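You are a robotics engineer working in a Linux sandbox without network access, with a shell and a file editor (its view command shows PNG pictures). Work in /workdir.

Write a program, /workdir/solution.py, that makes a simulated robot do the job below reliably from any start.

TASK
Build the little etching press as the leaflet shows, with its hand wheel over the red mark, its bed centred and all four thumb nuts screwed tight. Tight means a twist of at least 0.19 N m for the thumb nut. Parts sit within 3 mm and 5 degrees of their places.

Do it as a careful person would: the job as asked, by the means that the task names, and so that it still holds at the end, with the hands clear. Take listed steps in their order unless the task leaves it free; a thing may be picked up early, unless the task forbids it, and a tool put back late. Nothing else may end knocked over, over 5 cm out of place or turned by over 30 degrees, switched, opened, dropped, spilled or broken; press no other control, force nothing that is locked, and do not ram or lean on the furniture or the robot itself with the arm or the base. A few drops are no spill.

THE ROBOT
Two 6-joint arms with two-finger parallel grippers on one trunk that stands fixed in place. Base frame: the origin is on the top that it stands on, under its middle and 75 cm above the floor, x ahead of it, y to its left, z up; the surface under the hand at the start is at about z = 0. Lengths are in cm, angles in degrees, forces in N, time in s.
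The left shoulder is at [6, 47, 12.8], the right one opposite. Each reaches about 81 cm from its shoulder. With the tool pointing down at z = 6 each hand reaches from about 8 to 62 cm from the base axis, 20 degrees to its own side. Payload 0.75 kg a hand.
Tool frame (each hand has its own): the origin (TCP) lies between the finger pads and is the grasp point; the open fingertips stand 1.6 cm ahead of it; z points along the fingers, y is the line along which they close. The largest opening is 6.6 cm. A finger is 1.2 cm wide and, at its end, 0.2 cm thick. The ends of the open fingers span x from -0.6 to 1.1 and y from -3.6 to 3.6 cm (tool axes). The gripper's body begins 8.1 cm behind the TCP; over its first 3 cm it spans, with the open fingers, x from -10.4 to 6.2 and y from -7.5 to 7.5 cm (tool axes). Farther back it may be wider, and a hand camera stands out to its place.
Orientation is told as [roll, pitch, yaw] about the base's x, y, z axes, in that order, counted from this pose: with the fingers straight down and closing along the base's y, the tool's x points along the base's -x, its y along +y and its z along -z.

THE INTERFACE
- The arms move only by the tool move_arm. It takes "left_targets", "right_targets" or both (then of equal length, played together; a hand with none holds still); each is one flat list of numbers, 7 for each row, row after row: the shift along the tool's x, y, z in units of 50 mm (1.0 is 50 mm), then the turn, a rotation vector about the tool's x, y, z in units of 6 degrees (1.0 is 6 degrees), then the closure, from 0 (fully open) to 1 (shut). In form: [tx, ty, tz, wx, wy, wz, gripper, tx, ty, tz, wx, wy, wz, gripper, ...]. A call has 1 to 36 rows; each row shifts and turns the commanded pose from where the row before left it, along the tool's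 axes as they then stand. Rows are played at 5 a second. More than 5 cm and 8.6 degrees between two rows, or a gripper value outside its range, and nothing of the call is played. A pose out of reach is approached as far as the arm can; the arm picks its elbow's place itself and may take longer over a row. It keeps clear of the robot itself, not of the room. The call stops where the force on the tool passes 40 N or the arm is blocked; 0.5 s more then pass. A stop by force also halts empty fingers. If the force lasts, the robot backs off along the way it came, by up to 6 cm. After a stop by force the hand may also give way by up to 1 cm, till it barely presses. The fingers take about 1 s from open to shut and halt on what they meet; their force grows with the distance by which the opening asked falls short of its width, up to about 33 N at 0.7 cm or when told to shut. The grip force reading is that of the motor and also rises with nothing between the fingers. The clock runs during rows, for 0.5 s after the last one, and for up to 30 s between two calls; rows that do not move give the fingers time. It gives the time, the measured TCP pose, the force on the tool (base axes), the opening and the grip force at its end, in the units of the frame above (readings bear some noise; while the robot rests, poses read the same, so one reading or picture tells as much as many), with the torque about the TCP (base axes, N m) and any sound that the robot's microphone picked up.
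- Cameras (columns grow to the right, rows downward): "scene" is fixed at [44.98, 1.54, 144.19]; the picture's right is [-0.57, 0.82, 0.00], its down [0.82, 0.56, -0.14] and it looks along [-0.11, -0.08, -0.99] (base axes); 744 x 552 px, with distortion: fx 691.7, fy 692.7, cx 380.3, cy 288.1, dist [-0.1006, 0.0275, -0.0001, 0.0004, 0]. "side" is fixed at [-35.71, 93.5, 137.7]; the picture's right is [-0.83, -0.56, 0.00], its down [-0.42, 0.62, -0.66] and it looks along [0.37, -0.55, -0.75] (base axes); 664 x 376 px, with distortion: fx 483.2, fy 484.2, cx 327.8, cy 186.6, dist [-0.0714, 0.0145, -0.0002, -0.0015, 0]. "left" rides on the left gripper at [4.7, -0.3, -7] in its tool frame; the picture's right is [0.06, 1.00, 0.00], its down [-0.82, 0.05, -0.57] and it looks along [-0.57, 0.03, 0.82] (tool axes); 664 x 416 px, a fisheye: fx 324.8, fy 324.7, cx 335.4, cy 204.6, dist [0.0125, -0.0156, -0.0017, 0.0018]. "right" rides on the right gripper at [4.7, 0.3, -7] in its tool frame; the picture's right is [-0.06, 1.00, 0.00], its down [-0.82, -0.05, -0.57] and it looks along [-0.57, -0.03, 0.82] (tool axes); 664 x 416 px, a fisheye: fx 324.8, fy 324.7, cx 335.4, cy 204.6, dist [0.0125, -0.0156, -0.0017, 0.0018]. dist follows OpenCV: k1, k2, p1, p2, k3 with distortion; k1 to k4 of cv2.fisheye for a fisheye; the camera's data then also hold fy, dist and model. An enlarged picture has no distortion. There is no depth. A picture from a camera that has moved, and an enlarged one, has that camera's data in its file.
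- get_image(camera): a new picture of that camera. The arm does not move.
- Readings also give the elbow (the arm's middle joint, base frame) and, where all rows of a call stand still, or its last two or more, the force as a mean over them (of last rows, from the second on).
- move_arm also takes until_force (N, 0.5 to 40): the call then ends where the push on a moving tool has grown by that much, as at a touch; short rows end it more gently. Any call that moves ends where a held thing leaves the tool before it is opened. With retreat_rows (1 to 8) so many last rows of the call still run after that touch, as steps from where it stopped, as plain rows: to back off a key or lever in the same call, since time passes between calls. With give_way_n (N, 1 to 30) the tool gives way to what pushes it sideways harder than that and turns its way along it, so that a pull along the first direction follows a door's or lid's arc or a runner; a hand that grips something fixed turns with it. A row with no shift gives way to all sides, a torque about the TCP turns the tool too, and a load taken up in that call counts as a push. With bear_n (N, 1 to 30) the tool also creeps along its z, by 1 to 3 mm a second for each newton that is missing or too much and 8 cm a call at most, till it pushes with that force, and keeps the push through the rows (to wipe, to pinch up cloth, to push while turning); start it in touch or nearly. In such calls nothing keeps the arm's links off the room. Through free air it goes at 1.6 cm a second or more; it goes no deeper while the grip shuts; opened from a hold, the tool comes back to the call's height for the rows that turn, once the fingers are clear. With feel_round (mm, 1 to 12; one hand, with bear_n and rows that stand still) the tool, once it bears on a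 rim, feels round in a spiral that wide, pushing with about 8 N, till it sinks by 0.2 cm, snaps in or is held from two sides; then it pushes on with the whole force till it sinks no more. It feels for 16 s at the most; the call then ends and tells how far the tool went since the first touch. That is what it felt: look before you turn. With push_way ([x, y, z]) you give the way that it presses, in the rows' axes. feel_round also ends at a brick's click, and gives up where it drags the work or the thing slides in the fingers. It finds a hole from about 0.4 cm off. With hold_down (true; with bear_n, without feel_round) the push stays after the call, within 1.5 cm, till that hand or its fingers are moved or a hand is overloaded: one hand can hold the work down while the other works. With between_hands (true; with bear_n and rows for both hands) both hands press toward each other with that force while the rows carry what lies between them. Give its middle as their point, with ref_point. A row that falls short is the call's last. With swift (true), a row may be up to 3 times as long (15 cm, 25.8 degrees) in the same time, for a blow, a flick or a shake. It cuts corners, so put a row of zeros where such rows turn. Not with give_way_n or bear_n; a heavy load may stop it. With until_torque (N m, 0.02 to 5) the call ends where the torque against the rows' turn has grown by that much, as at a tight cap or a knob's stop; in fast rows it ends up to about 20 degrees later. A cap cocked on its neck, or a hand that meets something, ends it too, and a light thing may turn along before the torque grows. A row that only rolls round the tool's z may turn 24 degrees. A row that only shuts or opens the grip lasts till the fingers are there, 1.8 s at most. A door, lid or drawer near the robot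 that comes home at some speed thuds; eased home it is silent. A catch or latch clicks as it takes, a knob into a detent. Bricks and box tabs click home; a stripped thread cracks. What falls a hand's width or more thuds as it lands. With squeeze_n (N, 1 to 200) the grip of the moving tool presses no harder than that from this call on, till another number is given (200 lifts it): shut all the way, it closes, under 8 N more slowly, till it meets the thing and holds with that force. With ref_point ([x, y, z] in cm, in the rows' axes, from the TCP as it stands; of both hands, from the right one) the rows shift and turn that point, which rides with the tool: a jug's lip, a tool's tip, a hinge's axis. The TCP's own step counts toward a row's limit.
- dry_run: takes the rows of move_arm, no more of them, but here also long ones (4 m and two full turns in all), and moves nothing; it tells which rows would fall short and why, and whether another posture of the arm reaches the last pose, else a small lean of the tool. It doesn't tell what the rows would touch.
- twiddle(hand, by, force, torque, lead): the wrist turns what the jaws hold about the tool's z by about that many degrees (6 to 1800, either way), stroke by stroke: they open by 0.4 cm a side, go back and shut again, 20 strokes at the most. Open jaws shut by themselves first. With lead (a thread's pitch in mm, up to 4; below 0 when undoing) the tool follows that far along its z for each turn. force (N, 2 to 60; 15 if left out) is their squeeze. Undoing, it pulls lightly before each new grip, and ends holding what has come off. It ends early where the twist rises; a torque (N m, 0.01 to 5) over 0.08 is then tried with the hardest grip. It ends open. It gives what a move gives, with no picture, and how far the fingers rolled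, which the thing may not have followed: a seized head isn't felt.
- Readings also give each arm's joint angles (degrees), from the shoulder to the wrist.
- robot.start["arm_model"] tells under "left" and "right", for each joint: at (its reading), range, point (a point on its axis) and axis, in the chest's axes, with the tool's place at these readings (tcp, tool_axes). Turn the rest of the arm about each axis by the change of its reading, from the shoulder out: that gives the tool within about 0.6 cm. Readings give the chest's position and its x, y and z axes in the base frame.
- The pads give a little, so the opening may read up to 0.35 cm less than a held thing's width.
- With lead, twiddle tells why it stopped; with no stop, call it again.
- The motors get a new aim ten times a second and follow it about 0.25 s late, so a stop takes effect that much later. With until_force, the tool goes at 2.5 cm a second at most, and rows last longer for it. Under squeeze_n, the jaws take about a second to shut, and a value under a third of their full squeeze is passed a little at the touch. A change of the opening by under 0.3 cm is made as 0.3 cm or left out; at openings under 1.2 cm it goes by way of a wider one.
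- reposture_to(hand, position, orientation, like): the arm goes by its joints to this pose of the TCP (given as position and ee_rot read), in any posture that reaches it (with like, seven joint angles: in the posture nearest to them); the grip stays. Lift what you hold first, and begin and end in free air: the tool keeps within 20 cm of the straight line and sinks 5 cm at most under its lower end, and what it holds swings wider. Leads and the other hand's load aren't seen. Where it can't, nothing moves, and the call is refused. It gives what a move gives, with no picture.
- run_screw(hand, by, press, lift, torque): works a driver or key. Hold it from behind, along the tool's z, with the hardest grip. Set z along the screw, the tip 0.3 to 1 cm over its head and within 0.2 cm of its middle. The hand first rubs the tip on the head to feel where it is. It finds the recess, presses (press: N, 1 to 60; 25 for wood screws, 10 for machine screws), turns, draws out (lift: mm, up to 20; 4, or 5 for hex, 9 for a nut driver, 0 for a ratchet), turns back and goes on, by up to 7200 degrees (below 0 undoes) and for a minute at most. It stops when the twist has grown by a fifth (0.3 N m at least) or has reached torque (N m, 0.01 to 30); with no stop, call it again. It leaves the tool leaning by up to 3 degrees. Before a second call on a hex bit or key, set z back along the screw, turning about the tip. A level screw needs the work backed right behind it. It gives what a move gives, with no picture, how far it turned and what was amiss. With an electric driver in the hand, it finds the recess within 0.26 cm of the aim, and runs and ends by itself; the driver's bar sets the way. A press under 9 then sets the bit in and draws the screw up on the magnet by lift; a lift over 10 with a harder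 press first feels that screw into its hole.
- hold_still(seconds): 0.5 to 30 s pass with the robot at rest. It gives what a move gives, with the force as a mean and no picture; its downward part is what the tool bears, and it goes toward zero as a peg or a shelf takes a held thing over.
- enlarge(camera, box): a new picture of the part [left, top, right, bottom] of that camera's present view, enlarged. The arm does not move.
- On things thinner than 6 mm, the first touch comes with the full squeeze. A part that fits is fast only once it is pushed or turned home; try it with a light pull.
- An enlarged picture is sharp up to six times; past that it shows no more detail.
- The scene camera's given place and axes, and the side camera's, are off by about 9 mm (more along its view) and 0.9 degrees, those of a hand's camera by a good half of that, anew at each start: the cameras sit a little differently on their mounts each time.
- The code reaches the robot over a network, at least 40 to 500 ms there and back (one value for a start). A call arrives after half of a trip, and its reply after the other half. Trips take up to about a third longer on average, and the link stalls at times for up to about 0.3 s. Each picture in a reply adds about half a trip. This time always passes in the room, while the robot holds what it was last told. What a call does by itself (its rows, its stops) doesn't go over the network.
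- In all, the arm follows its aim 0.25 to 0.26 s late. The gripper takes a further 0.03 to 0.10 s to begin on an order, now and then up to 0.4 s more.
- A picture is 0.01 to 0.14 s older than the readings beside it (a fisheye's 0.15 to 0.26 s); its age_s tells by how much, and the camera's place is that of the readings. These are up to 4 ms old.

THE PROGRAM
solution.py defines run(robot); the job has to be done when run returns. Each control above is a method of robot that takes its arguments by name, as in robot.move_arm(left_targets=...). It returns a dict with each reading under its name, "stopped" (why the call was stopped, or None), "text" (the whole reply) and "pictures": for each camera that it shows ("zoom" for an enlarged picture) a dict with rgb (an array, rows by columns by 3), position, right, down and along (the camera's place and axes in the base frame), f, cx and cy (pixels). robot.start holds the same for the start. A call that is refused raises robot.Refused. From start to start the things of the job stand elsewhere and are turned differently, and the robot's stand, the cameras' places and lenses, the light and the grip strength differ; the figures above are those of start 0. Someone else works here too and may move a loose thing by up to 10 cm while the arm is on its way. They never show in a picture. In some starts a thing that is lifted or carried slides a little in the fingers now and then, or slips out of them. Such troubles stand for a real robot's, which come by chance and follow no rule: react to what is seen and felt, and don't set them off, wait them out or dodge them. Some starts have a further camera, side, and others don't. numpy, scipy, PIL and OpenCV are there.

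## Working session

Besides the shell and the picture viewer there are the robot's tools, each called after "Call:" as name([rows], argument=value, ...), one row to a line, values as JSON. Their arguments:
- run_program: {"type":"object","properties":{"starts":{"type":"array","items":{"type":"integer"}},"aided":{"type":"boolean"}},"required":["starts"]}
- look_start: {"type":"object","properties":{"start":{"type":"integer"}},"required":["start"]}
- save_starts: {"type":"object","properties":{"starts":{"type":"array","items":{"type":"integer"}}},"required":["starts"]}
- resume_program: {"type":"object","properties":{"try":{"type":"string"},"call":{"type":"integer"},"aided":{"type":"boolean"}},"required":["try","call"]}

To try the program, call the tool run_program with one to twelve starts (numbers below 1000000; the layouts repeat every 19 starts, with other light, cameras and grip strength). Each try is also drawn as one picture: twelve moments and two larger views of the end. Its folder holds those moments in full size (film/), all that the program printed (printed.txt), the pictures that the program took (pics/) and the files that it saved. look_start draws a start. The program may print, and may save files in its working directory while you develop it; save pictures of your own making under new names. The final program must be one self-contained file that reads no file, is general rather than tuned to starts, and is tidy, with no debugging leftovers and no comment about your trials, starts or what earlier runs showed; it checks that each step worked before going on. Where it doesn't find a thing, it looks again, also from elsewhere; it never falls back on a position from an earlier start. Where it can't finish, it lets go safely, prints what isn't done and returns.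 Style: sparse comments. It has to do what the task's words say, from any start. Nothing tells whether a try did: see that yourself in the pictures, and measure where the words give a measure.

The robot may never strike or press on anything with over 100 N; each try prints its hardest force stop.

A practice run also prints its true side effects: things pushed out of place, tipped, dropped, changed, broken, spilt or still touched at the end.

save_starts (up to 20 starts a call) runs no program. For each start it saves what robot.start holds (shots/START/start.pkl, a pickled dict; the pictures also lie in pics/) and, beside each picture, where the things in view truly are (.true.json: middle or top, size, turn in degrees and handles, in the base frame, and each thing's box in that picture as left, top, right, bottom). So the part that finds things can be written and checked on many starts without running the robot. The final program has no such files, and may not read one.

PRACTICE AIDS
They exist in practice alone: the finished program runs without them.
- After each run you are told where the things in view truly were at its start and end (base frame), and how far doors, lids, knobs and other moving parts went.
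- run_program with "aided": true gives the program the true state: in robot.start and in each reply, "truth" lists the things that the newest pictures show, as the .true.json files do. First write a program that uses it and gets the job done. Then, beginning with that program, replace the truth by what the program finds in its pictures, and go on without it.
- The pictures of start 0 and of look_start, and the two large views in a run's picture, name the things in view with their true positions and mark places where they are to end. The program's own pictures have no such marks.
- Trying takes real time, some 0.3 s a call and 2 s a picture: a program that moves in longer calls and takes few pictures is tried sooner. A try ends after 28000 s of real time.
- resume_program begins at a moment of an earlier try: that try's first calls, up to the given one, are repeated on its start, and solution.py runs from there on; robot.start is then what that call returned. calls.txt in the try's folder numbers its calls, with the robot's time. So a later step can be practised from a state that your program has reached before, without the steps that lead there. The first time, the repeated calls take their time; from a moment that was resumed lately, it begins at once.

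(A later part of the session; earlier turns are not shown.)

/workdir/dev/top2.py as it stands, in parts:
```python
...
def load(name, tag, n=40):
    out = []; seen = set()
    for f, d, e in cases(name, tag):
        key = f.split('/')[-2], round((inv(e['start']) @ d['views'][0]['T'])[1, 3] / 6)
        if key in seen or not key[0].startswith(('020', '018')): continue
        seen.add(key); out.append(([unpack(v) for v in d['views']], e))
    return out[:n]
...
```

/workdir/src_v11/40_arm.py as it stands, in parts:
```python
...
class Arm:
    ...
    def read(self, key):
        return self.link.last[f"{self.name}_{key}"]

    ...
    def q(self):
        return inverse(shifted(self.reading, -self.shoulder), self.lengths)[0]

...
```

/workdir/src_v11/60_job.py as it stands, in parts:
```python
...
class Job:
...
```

Call:
run_program(starts=[210,211,212,213,214,215,216,217,218,219], aided=false)

```text
start 210: the program ran to its end; ended at 1912 s after 1351 calls; force stops 0; side effects: none; picture: runs/032_start210/film.png
truly, at the start (base frame, cm): bearing block middle [45.4, 6.0, 2.3], turned 76.0 degrees; bearing block middle [47.7, 21.2, 2.3], turned 179.0 degrees; bearing block middle [18.6, 7.9, 0.9], turned -64.0 degrees; bearing block middle [19.9, 18.1, 2.1], turned 102.0 degrees; lower press roller middle [37.9, 12.0, 2.6], turned 180.0 degrees; thin bed roller middle [35.8, 27.0, 2.0], turned 180.0 degrees; thin bed roller middle [41.8, 27.0, 2.0], turned 180.0 degrees; spacer sleeve middle [49.0, -39.9, 1.5], turned 97.0 degrees; spacer sleeve middle [18.2, -8.9, 0.7], turned 162.0 degrees; spacer sleeve middle [25.1, -40.6, 1.5], turned 11.0 degrees; spacer sleeve middle [18.3, -42.3, 0.7], turned -27.0 degrees; press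 bed middle [33.3, -21.3, 1.4], turned -90.0 degrees; top press roller middle [39.9, -36.6, 3.9], turned -180.0 degrees; bridge bar middle [27.8, 39.2, 0.5], turned -9.0 degrees; bridge bar middle [27.3, 31.5, 1.3], turned -90.0 degrees; thumb nut middle [48.9, -20.5, 1.7], turned 36.0 degrees
truly, at the end (base frame, cm): bearing block middle [32.7, -11.6, 7.9], turned 90.0 degrees; bearing block middle [32.7, -11.5, 3.5], turned 90.0 degrees; bearing block middle [32.8, -1.6, 7.9], turned 89.0 degrees; bearing block middle [32.8, -1.5, 3.5], turned -90.0 degrees; lower press roller middle [32.7, -6.6, 4.3], turned 180.0 degrees; thin bed roller middle [25.3, -6.6, 5.0], turned 180.0 degrees; thin bed roller middle [40.3, -6.6, 5.0], turned 0.0 degrees; spacer sleeve middle [29.8, -11.6, 5.7], turned 62.0 degrees; spacer sleeve middle [29.7, -1.6, 5.7], turned 109.0 degrees; spacer sleeve middle [35.8, -11.6, 5.7], turned 5.0 degrees; spacer sleeve middle [35.8, -1.6, 5.7], turned -138.0 degrees; press bed middle [32.8, -6.6, 6.4], turned -90.0 degrees; top press roller middle [32.8, -8.2, 8.7], turned 180.0 degrees; bridge bar middle [32.7, -1.6, 9.9], turned 89.0 degrees; bridge bar middle [32.8, -11.6, 9.9], turned -90.0 degrees; thumb nut middle [29.8, -11.5, 11.2], turned -154.0 degrees

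start 211: the program ran to its end; ended at 1686 s after 1208 calls; force stops 0; side effects: none; picture: runs/032_start211/film.png
truly, at the start (base frame, cm): bearing block middle [22.2, 11.7, 2.3], turned 76.0 degrees; bearing block middle [45.3, 14.7, 2.3], turned 37.0 degrees; bearing block middle [27.6, 24.4, 2.3], turned 71.0 degrees; bearing block middle [51.4, 31.8, 2.0], turned 139.0 degrees; lower press roller middle [37.9, 17.0, 2.6], turned 180.0 degrees; thin bed roller middle [35.8, 32.0, 2.0], turned 180.0 degrees; thin bed roller middle [41.8, 32.0, 2.0], turned 180.0 degrees; spacer sleeve middle [49.0, -15.4, 1.5], turned 73.0 degrees; spacer sleeve middle [18.1, -24.8, 0.7], turned 25.0 degrees; spacer sleeve middle [18.7, -33.1, 0.7], turned 66.0 degrees; spacer sleeve middle [12.1, -34.5, 0.7], turned 87.0 degrees; press bed middle [22.9, -14.9, 1.4], turned -81.0 degrees; top press roller middle [39.9, -31.6, 3.9], turned -180.0 degrees; bridge bar middle [27.1, 35.5, 1.3], turned 107.0 degrees; bridge bar middle [27.4, 49.3, 0.5], turned -106.0 degrees; thumb nut middle [48.6, -32.9, 1.7], turned 163.0 degrees
truly, at the end (base frame, cm): bearing block middle [32.8, 3.5, 3.5], turned -90.0 degrees; bearing block middle [32.7, -6.6, 7.9], turned 90.0 degrees; bearing block middle [32.7, -6.6, 3.5], turned 90.0 degrees; bearing block middle [32.8, 3.5, 7.9], turned 89.0 degrees; lower press roller middle [32.8, -1.6, 4.3], turned -180.0 degrees; thin bed roller middle [40.3, -1.7, 5.0], turned 0.0 degrees; thin bed roller middle [25.3, -1.4, 5.0], turned -180.0 degrees; spacer sleeve middle [29.8, -6.6, 5.7], turned 119.0 degrees; spacer sleeve middle [29.8, 3.5, 5.7], turned 125.0 degrees; spacer sleeve middle [35.8, -6.5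, 5.7], turned -158.0 degrees; spacer sleeve middle [35.8, 3.4, 5.7], turned -75.0 degrees; press bed middle [32.9, -1.5, 6.4], turned -90.0 degrees; top press roller middle [32.8, -3.1, 8.7], turned -180.0 degrees; bridge bar middle [32.8, 3.5, 9.9], turned -91.0 degrees; bridge bar middle [32.7, -6.6, 9.9], turned -90.0 degrees; thumb nut middle [35.8, -6.5, 11.2], turned -81.0 degrees

start 212: the program ran to its end; ended at 1712 s after 1184 calls; force stops 0; side effects: none; picture: runs/032_start212/film.png
truly, at the start (base frame, cm): bearing block middle [30.7, 24.5, 2.3], turned 32.0 degrees; bearing block middle [20.3, 21.0, 2.1], turned 43.0 degrees; bearing block middle [48.2, 15.0, 2.3], turned -27.0 degrees; bearing block middle [47.1, 28.8, 2.3], turned -23.0 degrees; lower press roller middle [37.9, 17.0, 2.6], turned -180.0 degrees; thin bed roller middle [35.8, 32.0, 2.0], turned -180.0 degrees; thin bed roller middle [41.8, 32.0, 2.0], turned -180.0 degrees; spacer sleeve middle [46.5, 1.2, 1.5], turned 90.0 degrees; spacer sleeve middle [47.8, -31.3, 1.5], turned -174.0 degrees; spacer sleeve middle [7.0, -32.0, 0.7], turned -85.0 degrees; spacer sleeve middle [20.7, -32.9, 0.7], turned -91.0 degrees; press bed middle [36.6, -15.2, 1.4], turned -94.0 degrees; top press roller middle [39.9, -31.6, 3.9], turned -180.0 degrees; bridge bar middle [27.6, 33.3, 1.3], turned 77.0 degrees; bridge bar middle [28.0, 41.8, 1.0], turned 157.0 degrees; thumb nut middle [33.8, -23.2, 1.7], turned -120.0 degrees
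truly, at the end (base frame, cm): bearing block middle [32.8, 3.5, 3.5], turned -90.0 degrees; bearing block middle [32.9, 3.6, 7.9], turned 90.0 degrees; bearing block middle [32.7, -6.5, 3.5], turned 90.0 degrees; bearing block middle [32.8, -6.6, 7.9], turned 90.0 degrees; lower press roller middle [32.8, -1.5, 4.3], turned -180.0 degrees; thin bed roller middle [25.3, -1.5, 5.0], turned 180.0 degrees; thin bed roller middle [40.3, -1.6, 5.0], turned 0.0 degrees; spacer sleeve middle [29.8, 3.5, 5.7], turned -55.0 degrees; spacer sleeve middle [29.8, -6.5, 5.7], turned 178.0 degrees; spacer sleeve middle [35.8, -6.5, 5.7], turned 122.0 degrees; spacer sleeve middle [35.8, 3.5, 5.7], turned -113.0 degrees; press bed middle [32.8, -1.6, 6.4], turned 90.0 degrees; top press roller middle [32.9, -3.2, 8.7], turned 180.0 degrees; bridge bar middle [32.8, -6.5, 9.9], turned 90.0 degrees; bridge bar middle [32.7, 3.4, 9.9], turned -90.0 degrees; thumb nut middle [29.8, -6.5, 11.2], turned 38.0 degrees

start 213: the program ran to its end; ended at 1896 s after 1232 calls; force stops 0; side effects: none; picture: runs/032_start213/film.png
truly, at the start (base frame, cm): bearing block middle [26.2, 5.2, 2.3], turned 118.0 degrees; bearing block middle [49.4, 20.5, 2.3], turned -56.0 degrees; bearing block middle [43.8, 7.3, 2.3], turned -30.0 degrees; bearing block middle [18.0, 12.5, 1.5], turned 169.0 degrees; lower press roller middle [37.8, 12.0, 2.6], turned -180.0 degrees; thin bed roller middle [35.8, 27.0, 2.0], turned -180.0 degrees; thin bed roller middle [41.8, 27.0, 2.0], turned -180.0 degrees; spacer sleeve middle [18.9, -2.4, 0.7], turned -168.0 degrees; spacer sleeve middle [49.0, -25.2, 1.5], turned 157.0 degrees; spacer sleeve middle [18.3, -48.5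, 0.7], turned 55.0 degrees; spacer sleeve middle [26.2, -54.5, 0.7], turned -39.0 degrees; press bed middle [20.8, -22.1, 1.3], turned 98.0 degrees; top press roller middle [39.9, -36.6, 3.9], turned -180.0 degrees; bridge bar middle [27.2, 24.9, 1.3], turned -115.0 degrees; bridge bar middle [29.4, 31.9, 1.3], turned 83.0 degrees; thumb nut middle [19.7, -7.2, 0.9], turned 180.0 degrees
truly, at the end (base frame, cm): bearing block middle [32.7, -11.6, 7.9], turned 90.0 degrees; bearing block middle [32.7, -1.5, 3.5], turned -90.0 degrees; bearing block middle [32.8, -1.5, 7.9], turned 89.0 degrees; bearing block middle [32.8, -11.6, 3.5], turned -90.0 degrees; lower press roller middle [32.8, -6.5, 4.3], turned -179.0 degrees; thin bed roller middle [40.3, -6.5, 5.0], turned 180.0 degrees; thin bed roller middle [25.3, -6.4, 5.0], turned 0.0 degrees; spacer sleeve middle [29.8, -11.5, 5.7], turned 159.0 degrees; spacer sleeve middle [29.8, -1.5, 5.7], turned 128.0 degrees; spacer sleeve middle [35.8, -1.5, 5.7], turned 2.0 degrees; spacer sleeve middle [35.8, -11.5, 5.7], turned 80.0 degrees; press bed middle [32.7, -6.6, 6.4], turned -91.0 degrees; top press roller middle [32.8, -8.2, 8.7], turned 180.0 degrees; bridge bar middle [32.8, -1.5, 9.9], turned 89.0 degrees; bridge bar middle [32.7, -11.5, 9.9], turned 90.0 degrees; thumb nut middle [35.8, -11.5, 11.2], turned -172.0 degrees

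start 214: the program crashed; ended at 6 s after 5 calls; force stops 0; side effects: none; picture: runs/032_start214/film.png
truly, at the start (base frame, cm): bearing block middle [48.0, -0.1, 2.3], turned 35.0 degrees; bearing block middle [47.9, 8.2, 2.3], turned -57.0 degrees; bearing block middle [18.7, 15.4, 1.5], turned 31.0 degrees; bearing block middle [18.5, 3.0, 1.5], turned -33.0 degrees; lower press roller middle [37.9, 12.0, 2.6], turned 180.0 degrees; thin bed roller middle [35.8, 27.0, 2.0], turned 180.0 degrees; thin bed roller middle [41.8, 27.0, 2.0], turned 180.0 degrees; spacer sleeve middle [19.1, -30.4, 0.7], turned -51.0 degrees; spacer sleeve middle [18.7, -14.4, 0.7], turned 71.0 degrees; spacer sleeve middle [18.9, -42.4, 0.7], turned 6.0 degrees; spacer sleeve middle [25.4, -42.0, 1.5], turned 99.0 degrees; press bed middle [40.1, -19.8, 1.4], turned -97.0 degrees; top press roller middle [39.9, -36.6, 3.9], turned -180.0 degrees; bridge bar middle [27.3, 26.5, 1.3], turned -90.0 degrees; bridge bar middle [26.8, 35.4, 1.1], turned -136.0 degrees; thumb nut middle [48.8, -29.4, 1.7], turned -82.0 degrees
truly, at the end (base frame, cm): bearing block middle [48.0, -0.1, 2.3], turned 35.0 degrees; bearing block middle [47.9, 8.2, 2.3], turned -57.0 degrees; bearing block middle [18.7, 15.4, 1.5], turned 31.0 degrees; bearing block middle [18.5, 3.0, 1.5], turned -33.0 degrees; lower press roller middle [37.9, 12.0, 2.6], turned 180.0 degrees; thin bed roller middle [35.8, 27.0, 2.0], turned 180.0 degrees; thin bed roller middle [41.8, 27.0, 2.0], turned 180.0 degrees; spacer sleeve middle [19.1, -30.4, 0.7], turned -51.0 degrees; spacer sleeve middle [18.7, -14.4, 0.7], turned 71.0 degrees; spacer sleeve middle [18.9, -42.4, 0.7], turned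 6.0 degrees; spacer sleeve middle [25.4, -42.0, 1.5], turned 99.0 degrees; press bed middle [40.1, -19.8, 1.4], turned -97.0 degrees; top press roller middle [39.9, -36.6, 3.9], turned -180.0 degrees; bridge bar middle [27.3, 26.5, 1.3], turned -90.0 degrees; bridge bar middle [26.8, 35.4, 1.1], turned -136.0 degrees; thumb nut middle [48.8, -29.4, 1.7], turned -82.0 degrees
Not finished: Found zero norm quaternions in `quat`.. Not in place: bearing block, bearing block, lower roller, thin roller, thin roller, sleeve, sleeve, sleeve, sleeve, bed, bearing block, bearing block, top roller, bridge bar, bridge bar, thumb nut, thumb nut, thumb nut, thumb nut. Nuts not tight: 4.
Traceback (most recent call last):
  File "solution.py", line 2112, in run
    job.finish()
    ~~~~~~~~~~^^
  File "solution.py", line 2099, in finish
    self.park(arm)
    ~~~~~~~~~^^^^^
  File "solution.py", line 1536, in park
    self.go(arm, frame((33, 42 * arm.side, 25), DOWN))
    ~~~~~~~^^^^^^^^^^^^^^^^^^^^^^^^^^^^^^^^^^^^^^^^^^^
  File "solution.py", line 1529, in go
    path = self.space.route(arm, self.carried(arm), goal) if np.isfinite(goal).all() else None
           ~~~~~~~~~~~~~~~~^^^^^^^^^^^^^^^^^^^^^^^^^^^^^^
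  File "solution.py", line 1321, in route
    near = norm(arm.body.poses(goal)[0, :3, 3] - arm.pose[:3, 3]) < 8
                                                 ^^^^^^^^
  File "solution.py", line 1024, in pose
    return self.body.poses(self.q)[0]
           ~~~~~~~~~~~~~~~^^^^^^^^
  File "solution.py", line 963, in poses
    return self.foot @ forward(Q + self.zero, self.lengths)
                       ~~~~~~~^^^^^^^^^^^^^^^^^^^^^^^^^^^^^
  File "solution.py", line 906, in forward
    hand = fore * Rotation.from_euler("XYX", Q[:, 3:], degrees=True)
           ~~~~~^~~~~~~~~~~~~~~~~~~~~~~~~~~~~~~~~~~~~~~~~~~~~~~~~~~~
  File "scipy/spatial/transform/_rotation.pyx", line 2692, in scipy.spatial.transform._rotation.Rotation.__mul__
  File "scipy/spatial/transform/_rotation.pyx", line 870, in scipy.spatial.transform._rotation.Rotation.__init__
ValueError: Found zero norm quaternions in `quat`.

start 215: the program ran to its end; ended at 1754 s after 1231 calls; force stops 0; side effects: none; picture: runs/032_start215/film.png
truly, at the start (base frame, cm): bearing block middle [27.3, 15.0, 2.3], turned -27.0 degrees; bearing block middle [22.0, 25.1, 2.3], turned -91.0 degrees; bearing block middle [46.8, 4.2, 2.3], turned -4.0 degrees; bearing block middle [47.4, 14.1, 2.3], turned -30.0 degrees; lower press roller middle [37.9, 17.0, 2.6], turned 180.0 degrees; thin bed roller middle [35.8, 32.0, 2.0], turned 180.0 degrees; thin bed roller middle [41.8, 32.0, 2.0], turned 180.0 degrees; spacer sleeve middle [27.2, -21.6, 1.5], turned 164.0 degrees; spacer sleeve middle [45.3, -28.6, 1.5], turned -125.0 degrees; spacer sleeve middle [24.5, -42.1, 1.5], turned 69.0 degrees; spacer sleeve middle [5.7, -35.6, 0.7], turned -35.0 degrees; press bed middle [33.3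, -16.3, 1.4], turned -90.0 degrees; top press roller middle [39.9, -31.6, 3.9], turned -180.0 degrees; bridge bar middle [34.9, 46.8, 0.5], turned 95.0 degrees; bridge bar middle [28.7, 33.3, 1.3], turned 103.0 degrees; thumb nut middle [18.7, -27.9, 0.9], turned 106.0 degrees
truly, at the end (base frame, cm): bearing block middle [32.7, -6.5, 3.5], turned 90.0 degrees; bearing block middle [32.7, 3.6, 3.5], turned 90.0 degrees; bearing block middle [32.8, 3.5, 7.9], turned 90.0 degrees; bearing block middle [32.8, -6.5, 7.9], turned -90.0 degrees; lower press roller middle [32.7, -1.5, 4.3], turned 180.0 degrees; thin bed roller middle [40.3, -1.5, 5.0], turned 0.0 degrees; thin bed roller middle [25.3, -1.4, 5.0], turned 180.0 degrees; spacer sleeve middle [35.8, -6.5, 5.7], turned 164.0 degrees; spacer sleeve middle [29.7, -6.5, 5.7], turned -131.0 degrees; spacer sleeve middle [29.8, 3.5, 5.7], turned -113.0 degrees; spacer sleeve middle [35.8, 3.5, 5.7], turned 165.0 degrees; press bed middle [32.8, -1.5, 6.4], turned -90.0 degrees; top press roller middle [32.8, -2.9, 8.7], turned -179.0 degrees; bridge bar middle [32.8, 3.5, 9.9], turned -90.0 degrees; bridge bar middle [32.7, -6.6, 9.9], turned -90.0 degrees; thumb nut middle [35.8, 3.5, 11.2], turned -51.0 degrees

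start 216: the program ran to its end; ended at 2039 s after 1378 calls; force stops 0; side effects: none; picture: runs/032_start216/film.png
truly, at the start (base frame, cm): bearing block middle [18.2, 25.7, 1.5], turned -18.0 degrees; bearing block middle [18.1, 4.8, 1.5], turned 165.0 degrees; bearing block middle [40.6, 42.3, 1.5], turned -83.0 degrees; bearing block middle [50.7, 27.8, 2.1], turned 41.0 degrees; lower press roller middle [37.9, 17.0, 2.6], turned 180.0 degrees; thin bed roller middle [35.8, 32.0, 2.0], turned 180.0 degrees; thin bed roller middle [41.8, 32.0, 2.0], turned 180.0 degrees; spacer sleeve middle [46.7, -18.1, 1.5], turned -37.0 degrees; spacer sleeve middle [48.3, -38.0, 1.5], turned -165.0 degrees; spacer sleeve middle [18.7, -39.7, 0.7], turned 57.0 degrees; spacer sleeve middle [17.2, -33.5, 0.7], turned 94.0 degrees; press bed middle [33.3, -16.3, 1.4], turned -90.0 degrees; top press roller middle [39.9, -31.6, 3.9], turned -180.0 degrees; bridge bar middle [27.3, 31.5, 1.3], turned -90.0 degrees; bridge bar middle [27.3, 36.5, 1.3], turned -90.0 degrees; thumb nut middle [30.3, -23.7, 1.7], turned -90.0 degrees
truly, at the end (base frame, cm): bearing block middle [32.8, 3.5, 7.9], turned -91.0 degrees; bearing block middle [32.7, -6.6, 3.5], turned 90.0 degrees; bearing block middle [32.8, 3.5, 3.5], turned 90.0 degrees; bearing block middle [32.8, -6.6, 7.9], turned 90.0 degrees; lower press roller middle [32.8, -1.6, 4.3], turned 180.0 degrees; thin bed roller middle [40.3, -1.5, 5.0], turned 180.0 degrees; thin bed roller middle [25.3, -1.6, 5.0], turned 180.0 degrees; spacer sleeve middle [29.8, 3.4, 5.7], turned 99.0 degrees; spacer sleeve middle [29.8, -6.6, 5.7], turned 92.0 degrees; spacer sleeve middle [35.8, 3.4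, 5.7], turned -81.0 degrees; spacer sleeve middle [35.8, -6.6, 5.7], turned -41.0 degrees; press bed middle [33.0, -1.4, 6.4], turned 90.0 degrees; top press roller middle [32.8, -3.1, 8.7], turned -180.0 degrees; bridge bar middle [32.9, 3.5, 9.9], turned -91.0 degrees; bridge bar middle [32.8, -6.5, 9.9], turned 89.0 degrees; thumb nut middle [29.8, -6.5, 11.2], turned 57.0 degrees

start 217: the program ran to its end; ended at 1815 s after 1228 calls; force stops 0; side effects: none; picture: runs/032_start217/film.png
truly, at the start (base frame, cm): bearing block middle [27.3, 6.5, 2.3], turned -90.0 degrees; bearing block middle [27.3, 11.5, 2.3], turned -90.0 degrees; bearing block middle [25.6, 15.5, 2.3], turned -88.0 degrees; bearing block middle [45.6, 16.3, 2.3], turned 174.0 degrees; lower press roller middle [37.9, 12.0, 2.6], turned -180.0 degrees; thin bed roller middle [35.8, 27.0, 2.0], turned -180.0 degrees; thin bed roller middle [41.8, 27.0, 2.0], turned -180.0 degrees; spacer sleeve middle [18.6, -8.5, 0.7], turned -165.0 degrees; spacer sleeve middle [18.6, -16.0, 0.7], turned 171.0 degrees; spacer sleeve middle [24.3, -46.3, 1.5], turned -138.0 degrees; spacer sleeve middle [18.2, -50.0, 0.7], turned -130.0 degrees; press bed middle [40.8, -19.9, 1.4], turned -97.0 degrees; top press roller middle [39.9, -36.6, 3.9], turned -180.0 degrees; bridge bar middle [35.0, 37.1, 0.5], turned 90.0 degrees; bridge bar middle [27.0, 27.0, 1.3], turned -105.0 degrees; thumb nut middle [47.3, -10.0, 1.7], turned 160.0 degrees
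truly, at the end (base frame, cm): bearing block middle [32.8, -11.4, 3.5], turned 90.0 degrees; bearing block middle [32.8, -11.5, 7.9], turned 89.0 degrees; bearing block middle [32.8, -1.5, 7.9], turned -91.0 degrees; bearing block middle [32.8, -1.5, 3.5], turned 91.0 degrees; lower press roller middle [32.7, -6.5, 4.3], turned 180.0 degrees; thin bed roller middle [25.3, -6.5, 5.0], turned 0.0 degrees; thin bed roller middle [40.3, -6.6, 5.0], turned 179.0 degrees; spacer sleeve middle [29.8, -11.5, 5.7], turned 175.0 degrees; spacer sleeve middle [29.8, -1.6, 5.7], turned 14.0 degrees; spacer sleeve middle [35.8, -11.5, 5.7], turned -157.0 degrees; spacer sleeve middle [35.8, -1.5, 5.7], turned 161.0 degrees; press bed middle [32.8, -6.5, 6.4], turned 90.0 degrees; top press roller middle [32.8, -8.1, 8.7], turned 180.0 degrees; bridge bar middle [32.7, -11.6, 9.9], turned 90.0 degrees; bridge bar middle [32.8, -1.5, 9.9], turned 89.0 degrees; thumb nut middle [35.8, -11.5, 11.2], turned -171.0 degrees

start 218: the program ran to its end; ended at 1969 s after 1269 calls; force stops 0; side effects: none; picture: runs/032_start218/film.png
truly, at the start (base frame, cm): bearing block middle [27.3, 11.5, 2.3], turned -90.0 degrees; bearing block middle [46.8, 24.7, 2.3], turned 160.0 degrees; bearing block middle [18.2, 8.6, 1.5], turned -179.0 degrees; bearing block middle [18.2, 21.7, 1.5], turned -152.0 degrees; lower press roller middle [37.8, 17.0, 2.6], turned -180.0 degrees; thin bed roller middle [35.8, 32.0, 2.0], turned -180.0 degrees; thin bed roller middle [41.8, 32.0, 2.0], turned -180.0 degrees; spacer sleeve middle [47.8, -22.9, 1.5], turned -67.0 degrees; spacer sleeve middle [18.8, -23.3, 0.7], turned -36.0 degrees; spacer sleeve middle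 [17.8, -41.9, 0.7], turned -102.0 degrees; spacer sleeve middle [18.5, -33.6, 0.7], turned -9.0 degrees; press bed middle [26.8, -15.5, 1.4], turned -79.0 degrees; top press roller middle [39.9, -31.6, 3.9], turned -180.0 degrees; bridge bar middle [35.1, 47.6, 0.5], turned -44.0 degrees; bridge bar middle [27.0, 30.9, 1.3], turned 153.0 degrees; thumb nut middle [46.0, -17.4, 1.7], turned 29.0 degrees
truly, at the end (base frame, cm): bearing block middle [32.8, 3.5, 7.9], turned -91.0 degrees; bearing block middle [32.9, 3.5, 3.5], turned 90.0 degrees; bearing block middle [32.8, -6.6, 3.5], turned -90.0 degrees; bearing block middle [32.7, -6.6, 7.9], turned -90.0 degrees; lower press roller middle [32.8, -1.5, 4.3], turned 180.0 degrees; thin bed roller middle [25.3, -1.4, 5.0], turned 180.0 degrees; thin bed roller middle [40.3, -1.6, 5.0], turned 0.0 degrees; spacer sleeve middle [29.8, -6.5, 5.7], turned -69.0 degrees; spacer sleeve middle [29.8, 3.5, 5.7], turned 94.0 degrees; spacer sleeve middle [35.8, 3.4, 5.7], turned 140.0 degrees; spacer sleeve middle [35.9, -6.6, 5.7], turned 127.0 degrees; press bed middle [32.7, -1.5, 6.4], turned 90.0 degrees; top press roller middle [32.7, -3.2, 8.7], turned 180.0 degrees; bridge bar middle [32.8, 3.4, 9.9], turned 90.0 degrees; bridge bar middle [32.8, -6.6, 9.9], turned -90.0 degrees; thumb nut middle [29.8, 3.5, 11.2], turned -173.0 degrees

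start 219: the program ran to its end; ended at 2080 s after 1240 calls; force stops 0; side effects: none; picture: runs/032_start219/film.png
truly, at the start (base frame, cm): bearing block middle [18.0, 22.1, 1.5], turned 32.0 degrees; bearing block middle [45.0, 17.6, 2.3], turned -31.0 degrees; bearing block middle [46.6, -2.3, 2.3], turned 12.0 degrees; bearing block middle [29.3, 15.7, 2.3], turned 112.0 degrees; lower press roller middle [37.8, 17.0, 2.6], turned -180.0 degrees; thin bed roller middle [35.8, 32.0, 2.0], turned -180.0 degrees; thin bed roller middle [41.8, 32.0, 2.0], turned -180.0 degrees; spacer sleeve middle [18.2, -5.8, 0.7], turned 109.0 degrees; spacer sleeve middle [43.3, -16.8, 1.5], turned -58.0 degrees; spacer sleeve middle [11.4, -32.7, 0.7], turned -92.0 degrees; spacer sleeve middle [7.3, -33.9, 0.7], turned 118.0 degrees; press bed middle [29.6, -17.1, 1.4], turned -93.0 degrees; top press roller middle [39.9, -31.6, 3.9], turned -180.0 degrees; bridge bar middle [27.3, 31.5, 1.3], turned -90.0 degrees; bridge bar middle [31.6, 49.1, 0.5], turned 69.0 degrees; thumb nut middle [43.9, -45.4, 0.9], turned 99.0 degrees
truly, at the end (base frame, cm): bearing block middle [32.8, 3.5, 3.5], turned -90.0 degrees; bearing block middle [32.9, -6.6, 7.9], turned -90.0 degrees; bearing block middle [32.9, -6.6, 3.5], turned 90.0 degrees; bearing block middle [32.8, 3.5, 7.9], turned -91.0 degrees; lower press roller middle [32.9, -1.5, 4.3], turned -180.0 degrees; thin bed roller middle [40.4, -1.5, 5.0], turned 0.0 degrees; thin bed roller middle [25.3, -1.5, 5.0], turned 0.0 degrees; spacer sleeve middle [29.8, 3.5, 5.7], turned -145.0 degrees; spacer sleeve middle [29.8, -6.5, 5.7], turned -61.0 degrees; spacer sleeve middle [35.8,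 -6.5, 5.7], turned -12.0 degrees; spacer sleeve middle [35.9, 3.4, 5.7], turned -58.0 degrees; press bed middle [32.9, -1.6, 6.4], turned -90.0 degrees; top press roller middle [32.8, -3.1, 8.7], turned -180.0 degrees; bridge bar middle [32.8, 3.4, 9.9], turned -91.0 degrees; bridge bar middle [32.8, -6.6, 9.9], turned 89.0 degrees; thumb nut middle [29.8, -6.5, 11.2], turned -64.0 degrees
```

```bash
cd /workdir; cat runs/032_start214/calls.txt | cut -c1-400; cat src/40_arm.py
```

```text
1 1.0 s reposture_to
2 2.1 s move_arm
3 3.2 s reposture_to
4 4.3 s move_arm
5 5.4 s move_arm

# ---------------------------------------------------------------- the arms

HAND = np.array([[0.0, 0, 1], [0, 1, 0], [-1, 0, 0]])


def forward(Q, lengths):
    """Tool poses, from the shoulder, for rows of waist, shoulder, elbow and three wrist angles."""
    Q = np.atleast_2d(Q)
    upper = Rotation.from_euler("ZY", Q[:, :2], degrees=True)
    fore = Rotation.from_euler("ZY", np.c_[Q[:, 0], Q[:, 1] + Q[:, 2]], degrees=True)
    hand = fore * Rotation.from_euler("XYX", Q[:, 3:], degrees=True)
    T = np.tile(np.eye(4), (len(Q), 1, 1))
    T[:, :3, :3] = hand.as_matrix() @ HAND
    T[:, :3, 3] = sum(length * link.apply(X) for length, link in zip(lengths, (upper, fore, hand)))
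    return T


def inverse(T, lengths):
    """The angles with the elbow up and the wrist bent down; nan where out of reach."""
    T = np.reshape(T, (-1, 4, 4))
    a, b, c = lengths
    W = T[:, :3, 3] - c * T[:, :3, 2]
    with np.errstate(invalid="ignore"):
        elbow = np.arccos((norm(W) ** 2 - a * a - b * b) / (2 * a * b))
    waist = np.arctan2(W[:, 1], W[:, 0])
    shoulder = -np.arctan2(W[:, 2], norm(W[:, :2])) - np.arctan2(b * np.sin(elbow), a + b * np.cos(elbow))
    M = Rotation.from_euler("ZY", np.c_[waist, np.nan_to_num(shoulder + elbow)]).inv().as_matrix() @ T[:, :3, :3] @ HAND.T
    wrist = np.arctan2(M[:, 1, 0], -M[:, 2, 0]), np.arccos(np.clip(M[:, 0, 0], -1, 1)), np.arctan2(M[:, 0, 1], M[:, 0, 2])
    return np.degrees(np.column_stack([waist, shoulder, elbow, *wrist]))


class Link:
    """The robot, with its newest readings."""

    def __init__(self, robot):
        self.robot, self.last, self.still = robot, dict(robot.start), True

    def call(self, control, **arguments):
        reply = getattr(self.robot, control)(**arguments)
        self.last.update(reply)
        self.still = control in ("hold_still", "get_image", "enlarge")
        return reply

    def picture(self, camera, box=None):
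        if not self.still:
            self.call("hold_still", seconds=0.5)
        if box is None:
            return View(self.call("get_image", camera=camera)["pictures"][camera])
        return View(self.call("enlarge", camera=camera, box=[int(round(v)) for v in box])["pictures"]["zoom"])


class Body:
    """An arm's true geometry: how its joints' zeros, its foot and its camera differ from what is read."""

    DOUBT = np.r_[0.7, 0.7, 0.7, 2, 2, 1.5, 1, 1, 0.2, 0.3, 0.3, 0.4, 0.4, 0.7, 0.35, 0.35, 0.35, 4, 4, 8]

    def __init__(self, shoulder, lengths, camera):
        self.shoulder, self.lengths, self.stated = shoulder, lengths, camera
        self.sightings, self.agreed = [], 0
        self.set(np.zeros(20))

    def set(self, x):
        self.x, self.zero = x, x[:6]
        self.foot = frame(self.shoulder + x[6:9], rot([x[9], x[10], 0]))
        self.camera = self.stated @ frame(x[11:14], rot(x[14:17]))

    def poses(self, Q):
        return self.foot @ forward(Q + self.zero, self.lengths)

    def joints(self, T):
        return inverse(inv(self.foot) @ np.asarray(T), self.lengths) - self.zero

    def learn(self, q, eye, fit, B, settled):
        """Takes in a fit of the base, seen from the camera pose eye at the joint angles q. Gives the base's pose."""
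        noise = fit.cov + np.diag(np.repeat([0.02, 0.05], 3) ** 2)
        self.sightings.append((q, inv(fit.T) @ eye, np.linalg.inv(np.linalg.cholesky(noise))))
        Q, eyes, weight = map(np.array, zip(*self.sightings))

        def base():
            return B if settled else frame(B[:3, 3] + [*self.x[17:19], 0], rot(Z * self.x[19]) @ B[:3, :3])

        def misfit(x):
            self.set(x * self.DOUBT)
            T, seen = self.poses(Q) @ self.camera, base() @ eyes
            turn = Rotation.from_matrix(seen[:, :3, :3] @ T[:, :3, :3].transpose(0, 2, 1)).as_rotvec(degrees=True)
            return np.r_[np.einsum("nij,nj->ni", weight, np.c_[seen[:, :3, 3] - T[:, :3, 3], turn]).ravel(), x]

        best = least_squares(misfit, np.r_[self.x[:17], 0, 0, 0] / self.DOUBT, loss="soft_l1", f_scale=2.5, max_nfev=25)
        misses = np.abs(misfit(best.x)[:-20]).reshape(-1, 6).max(1)
        self.agreed = int(np.sum(misses < 6))
        return base()


class Stopped(Exception):
    """A move did not go through."""


class Arm:
    """One arm: its rows, the sag and friction of its joints, and its camera."""

    def __init__(self, link, name):
        self.link, self.name = link, name
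        model = link.last["arm_model"][name]
        points = np.array(model["point"])
        self.shoulder = points[1] + link.last["chest position"]
        self.side = np.sign(self.shoulder[1])
        self.lengths = norm(np.diff([points[1], points[3], points[5], model["tcp"]], axis=0))
        self.lens = View(link.last["pictures"][name])
        self.body = Body(self.shoulder, self.lengths, inv(self.reading) @ self.lens.T)
        real = [0, 1, 3, 4, 5, 6]
        self.limits = np.array(model["range"])[real].T + (self.q - np.array(model["at"])[real]) * [0, 1, 1, 0, 1, 0]
        self.closure = 0.0
        self.order = self.aim = None
        self.way, self.bias = np.zeros(6), np.zeros(6)

    def read(self, key):
        return self.link.last[f"{self.name}_{key}"]

    @property
    def reading(self):
        return frame(self.read("position"), Rotation.from_euler("xyz", self.read("ee_rot"), degrees=True).as_matrix() @ DOWN)

    @property
    def q(self):
        return inverse(shifted(self.reading, -self.shoulder), self.lengths)[0]

    @property
    def pose(self):
        return self.body.poses(self.q)[0]

    @property
    def presses(self):
        return self.read("wrist_force")[2] > 17

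    def lead(self, Q, way):
        """By how much the aim has to lead the joints, against weight and friction."""
        Q = np.atleast_2d(Q)
        upper, fore, roll, pitch = np.radians([Q[:, 1], Q[:, 1] + Q[:, 2], Q[:, 3], Q[:, 4]])
        out = np.cos(fore) * np.cos(pitch) - np.sin(fore) * np.sin(pitch) * np.cos(roll)
        upper, fore, none = np.cos(upper), np.cos(fore), 0 * out
        sag = np.c_[none, -1.08 * upper - 0.5 * fore - 0.3 * out, -0.65 * fore - 0.3 * out,
                    0.6 * np.sin(roll) * np.sin(pitch), -0.35 * out, none]
        return sag + way * (np.array([0.21, 0.3, 0.28, 0.1, 0.1, 0.36]) + 0.42 * np.abs(sag))

    def command(self, control, **arguments):
        try:
            reply = self.link.call(control, **arguments)
        except self.link.robot.Refused as refusal:
            raise Stopped(str(refusal))
        if reply["stopped"] or any("out of reach" in key for key in reply):
            self.order = None
            raise Stopped(reply["stopped"] or "out of reach")
        return reply

    def anchor(self, resting=0.0):
        """Gives the arm a known commanded pose where it stands, with that share of its weight resting on what it holds."""
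        self.way, self.bias = np.zeros(6), np.zeros(6)
        self.aim = self.q + (1 - resting) * self.lead(self.q, 0)[0]
        order = shifted(forward(self.aim, self.lengths)[0], self.shoulder)
        angles = Rotation.from_matrix(order[:3, :3] @ DOWN).as_euler("xyz", degrees=True)
        self.command("reposture_to", hand=self.name, position=order[:3, 3].tolist(), orientation=angles.tolist(),
                     like=list(self.read("joint angles")))
        self.order = order

    def play(self, aims, **options):
        rows = []
        for T in frame(self.shoulder) @ forward(aims, self.lengths):
            for pose in between(self.order, T, 4.9, 8.4):
                step = inv(self.order) @ pose
                rows += [*step[:3, 3] / 5, *rotvec(step) / 6, self.closure]
                self.order = pose
        self.aim = np.atleast_2d(aims)[-1]
        for i in range(0, len(rows), 7 * 36):
            self.command("move_arm", **{f"{self.name}_targets": [float(v) for v in rows[i:i + 7 * 36]]}, **options)

    def follow(self, Q, speed=3.5, rest=0):
        """Goes along a path of joint angles, at up to speed cm a row."""
        if self.order is None:
            self.anchor()
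        Q = np.r_[[self.q], np.atleast_2d(Q)]
        if not np.isfinite(Q).all():
            raise Stopped("out of reach")
        T = forward(Q, self.lengths)
        turn = Rotation.from_matrix(T[1:, :3, :3] @ T[:-1, :3, :3].transpose(0, 2, 1)).magnitude()
        rows = np.r_[0, np.cumsum(np.maximum(norm(np.diff(T[:, :3, 3], axis=0)) / speed, np.degrees(turn) / 7) + 1e-6)]
        pace = np.r_[0.5, np.ones(int(rows[-1])), 0.4] if rows[-1] > 1 else np.ones(1)
        at = np.r_[0, np.cumsum(pace)] / pace.sum() * rows[-1]
        Q = np.column_stack([np.interp(at, rows, joint) for joint in Q.T])
        aims, mark = [], Q[0]
        for q in Q[1:]:
            moved = np.abs(q - mark) > [0.03, 0.04, 0.05, 0.1, 0.1, 0.15]
            self.way, mark = np.where(moved, np.sign(q - mark), self.way), np.where(moved, q, mark)
            aims.append(q + self.lead(q, self.way)[0] + self.bias)
        self.play(aims + aims[-1:] * rest)

    def roll(self, by, pace=23.9, **options):
        """Turns the last joint alone. Returns False where until_torque ends that."""
        if self.order is None:
            self.anchor()
        n = 1 + int(abs(by) / pace)
        self.aim, self.order = self.aim + np.r_[np.zeros(5), by], self.order @ frame(R=rot(Z * by))
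        try:
            self.command("move_arm", **{f"{self.name}_targets": [0, 0, 0, 0, 0, float(by / n / 6), self.closure] * n}, **options)
        except Stopped as stop:
            if "torque grew" not in str(stop):
                raise
            return False
        return True

    def trim(self):
        """In free air: takes up what the readings show of the lead that is needed."""
        if self.order is not None:
            self.bias = np.clip(self.aim - self.q - self.lead(self.q, self.way)[0], -2, 2)

    def glide(self, T, speed=2.0, rest=0):
        self.follow(self.body.joints(between(self.pose, T, 0.5, 2)), speed, rest)

    def settle(self, T, points, within, tries=5):
        """Brings points that ride with the tool to where they are at T, to within so much along x, y and z."""
        for i in range(tries):
            if (np.abs(apply(T, points) - apply(self.pose, points)) < np.multiply(within, 1 + 0.06 * i)).all():
                return
            self.trim()
            self.glide(T)
            if self.presses or norm(T[:3, 3] - self.pose[:3, 3]) > 0.85:
                raise Stopped("something is in the way")

    def lower(self, T, points, speed):
        """Goes down to T. Returns whether the points that ride with the tool came down with it."""
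        self.trim()
        self.glide(T, speed)
        return not self.presses and (apply(self.pose, points) - apply(T, points)).mean(0)[2] < 0.5

    def grip(self, opening, **options):
        if self.order is None:
            self.anchor()
        self.closure = float(np.clip(1 - opening / OPEN, 0, 1))
        self.play([self.aim], **options)
        return self.read("grip_width")

    def mount(self, view, q):
        view.T, view.gain = self.body.poses(q)[0] @ self.body.camera, self.lens.gain
        view.blind = [(finger_shape(round(self.read("grip_width"), 1)), inv(self.body.camera))]
        return view

    def balance(self, views, grey):
        """Learns the camera's colour cast from points on the grey mat."""
        rgb = np.concatenate([view.sample(view.project(grey)[None])[0][view.sees(grey)] for view in views]) + 4
        gain = [1, 1.03, 1] / np.median(rgb / rgb[:, 1:2], 0)
        self.lens.gain = np.float32(gain / gain.min())

    def look(self, box=None):
        view = self.link.picture(self.name, box)
        view.q = self.q
        return self.mount(view, self.q)

    def study(self, points):
        """A whole picture, and one enlarged round the points."""
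        view = self.look()
        uv = np.clip(view.project(points), 0, view.size)
        half = np.clip(0.55 * np.ptp(uv, axis=0).max() + 25, 70, 170)
        middle = np.clip((uv.min(0) + uv.max(0)) / 2, half, view.size - half)
        return [view, self.look([*(middle - half), *(middle + half)])]
```

Call:
save_starts(starts=[214])

```text
shots/214: start.pkl, pics/000_scene.true.json, pics/000_right.true.json, pics/000_left.true.json, pics/000_side.true.json
```

View /workdir/runs/032_start214/film.png

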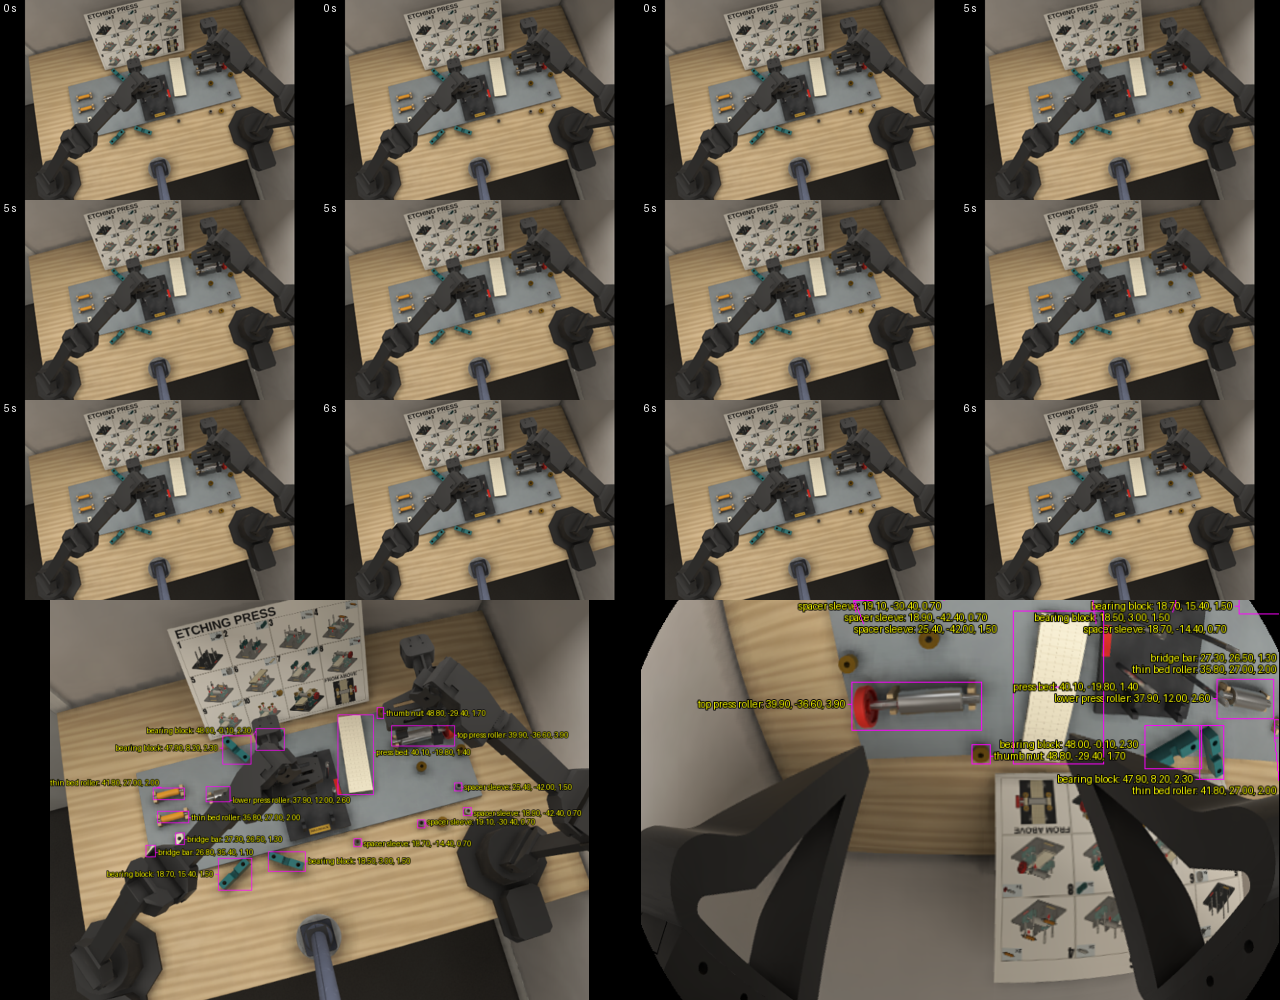

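```bash
cd /workdir; cat > /tmp/t3.py <<'EOF'
exec(open('/workdir/dev/off.py').read())
rows=[]
for f in sorted(glob.glob('shots/*/start.pkl'),key=lambda f:int(f.split('/')[1])):
    d=pickle.load(open(f,'rb'))
    class R: start=d
    job=Job(R)
    print(f.split('/')[1],*[f"{a.name} read {np.array(a.read('joint angles'))[[0,1,3,4,5,6]]} q-read {a.q-np.array(a.read('joint angles'))[[0,1,3,4,5,6]]}" for a in job.arms][:1], job.arms[1].q[2].round(1))
a=job.arms[0]; print(d['arm_model']['left']); print(a.lengths,a.limits, a.read('position'), a.read('ee_rot'))
EOF
python3 /tmp/t3.py
```

```text
0 left read [ 56.3  46.4  18.1   0.1 116.9  55.9] q-read [-112.63  -79.27  -10.36   -0.06   -0.47 -111.81] 61.1
1 left read [ 55.8  39.9  30.3   0.1 111.1  55.5] q-read [-111.61  -78.67  -11.4    -0.14    0.13 -111.02] 76.7
2 left read [ 63.1  33.6  41.7   0.1 106.1  62.6] q-read [-126.15  -78.88  -11.07   -0.17   -0.07 -125.26] 69.0
3 left read [ 55.5  37.1  35.5   0.1 108.9  55.1] q-read [-111.04  -78.81  -11.19   -0.13   -0.13 -110.35] 69.8
4 left read [ 63.3  35.7  37.9   0.  107.7  62.8] q-read [-126.61  -78.9   -11.04   -0.03   -0.11 -125.61] 72.0
5 left read [ 64.2  44.8  20.7   0.  115.4  63.6] q-read [-128.38  -78.98  -10.84   -0.     -0.19 -127.28] 76.0
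6 left read [ 63.   32.7  43.2   0.1 105.4  62.5] q-read [-125.96  -79.    -10.88   -0.12   -0.17 -124.96] 88.4
7 left read [ 55.1  34.2  40.5   0.1 106.7  54.7] q-read [-110.25  -78.83  -11.03   -0.12   -0.17 -109.45] 68.6
8 left read [  0.3  -2.7  82.1  -0.1 101.7   0.2] q-read [ -0.56 -78.81 -11.09   0.19  -0.    -0.54] 77.9
9 left read [ 63.8  39.7  30.7   0.1 111.   63.3] q-read [-127.59  -78.87  -11.03   -0.19   -0.12 -126.62] 67.7
10 left read [ 62.8  43.6  13.8   0.1 123.8  62.5] q-read [-125.59  -78.49  -11.79   -0.13    0.33 -125.  ] 62.5
11 left read [ 63.7  38.9  32.2   0.  110.3  63.2] q-read [-127.4   -78.8   -11.19    0.     -0.07 -126.49] 77.9
12 left read [ 63.2  34.6  39.8   0.1 106.9  62.7] q-read [-126.37  -78.75  -11.23   -0.08    0.02 -125.46] 72.0
13 left read [ 63.9  40.5  29.2   0.1 111.6  63.4] q-read [-127.81  -78.85  -11.03   -0.1    -0.08 -126.8 ] 83.8
14 left read [  0.2  -2.9  83.3  -0.1 100.7  -0.1] q-read [ -0.38 -78.83 -11.13   0.2   -0.04   0.14] 86.3
15 left read [ 54.9  33.   42.7   0.  105.7  54.5] q-read [-109.84  -78.87  -11.13   -0.01   -0.05 -109.04] 67.9
16 left read [ 0.3 -3.8 90.9 -0.1 94.   0.3] q-read [ -0.53 -78.7  -11.27   0.2   -0.03  -0.52] 81.2
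17 left read [ 63.1  34.5  40.1   0.1 106.8  62.7] q-read [-126.24  -78.88  -11.12   -0.22   -0.1  -125.47] 78.6
18 left read [ 55.3  35.8  37.7   0.1 107.9  54.9] q-read [-110.64  -78.96  -10.84   -0.12   -0.23 -109.84] 77.2
214 left read [ 64.4  49.2  13.2   0.  119.1  63.8] q-read [-128.76  -78.95  -10.92    0.04   -0.19 -127.64] 66.3
{'at': [64.36, 49.21, 0.0, 13.2, 0.03, 119.11, 63.81], 'range': [[-175.0, 175.0], [-104.0, 70.0], [0.0, 0.0], [2.0, 178.0], [-175.0, 175.0], [-105.0, 126.0], [-175.0, 175.0]], 'point': [[6.0, 47.0, -4.8], [6.0, 47.0, 0.0], [6.0, 47.0, 0.0], [17.51, 23.02, 15.09], [25.18, 7.04, 24.36], [29.02, -0.95, 28.99], [28.89, -0.71, 18.52]], 'axis': [[0.0, 0.0, -1.0], [0.9015, 0.4327, 0.0], [0.0, 0.0, 0.0], [0.9015, 0.4327, 0.0], [-0.3835, 0.799, -0.4633], [0.9016, 0.4325, -0.0004], [0.0118, -0.0236, 0.9997]], 'slides': [False, False, False, False, False, False, False], 'tcp': [28.79, -0.48, 9.03], 'tool_axes': [[-0.9999, 0.0089, 0.0112], [0.0092, 0.9997, 0.0235], [-0.011, 0.0236, -0.9997]]}
[30.58 30.   19.97] [[-175.   -182.96   -8.92 -175.   -105.2  -175.  ]
 [ 175.     -8.96  167.08  175.    125.8   175.  ]] [28.8, -0.48, 21.85] [1.3, 0.6, -0.5]
```

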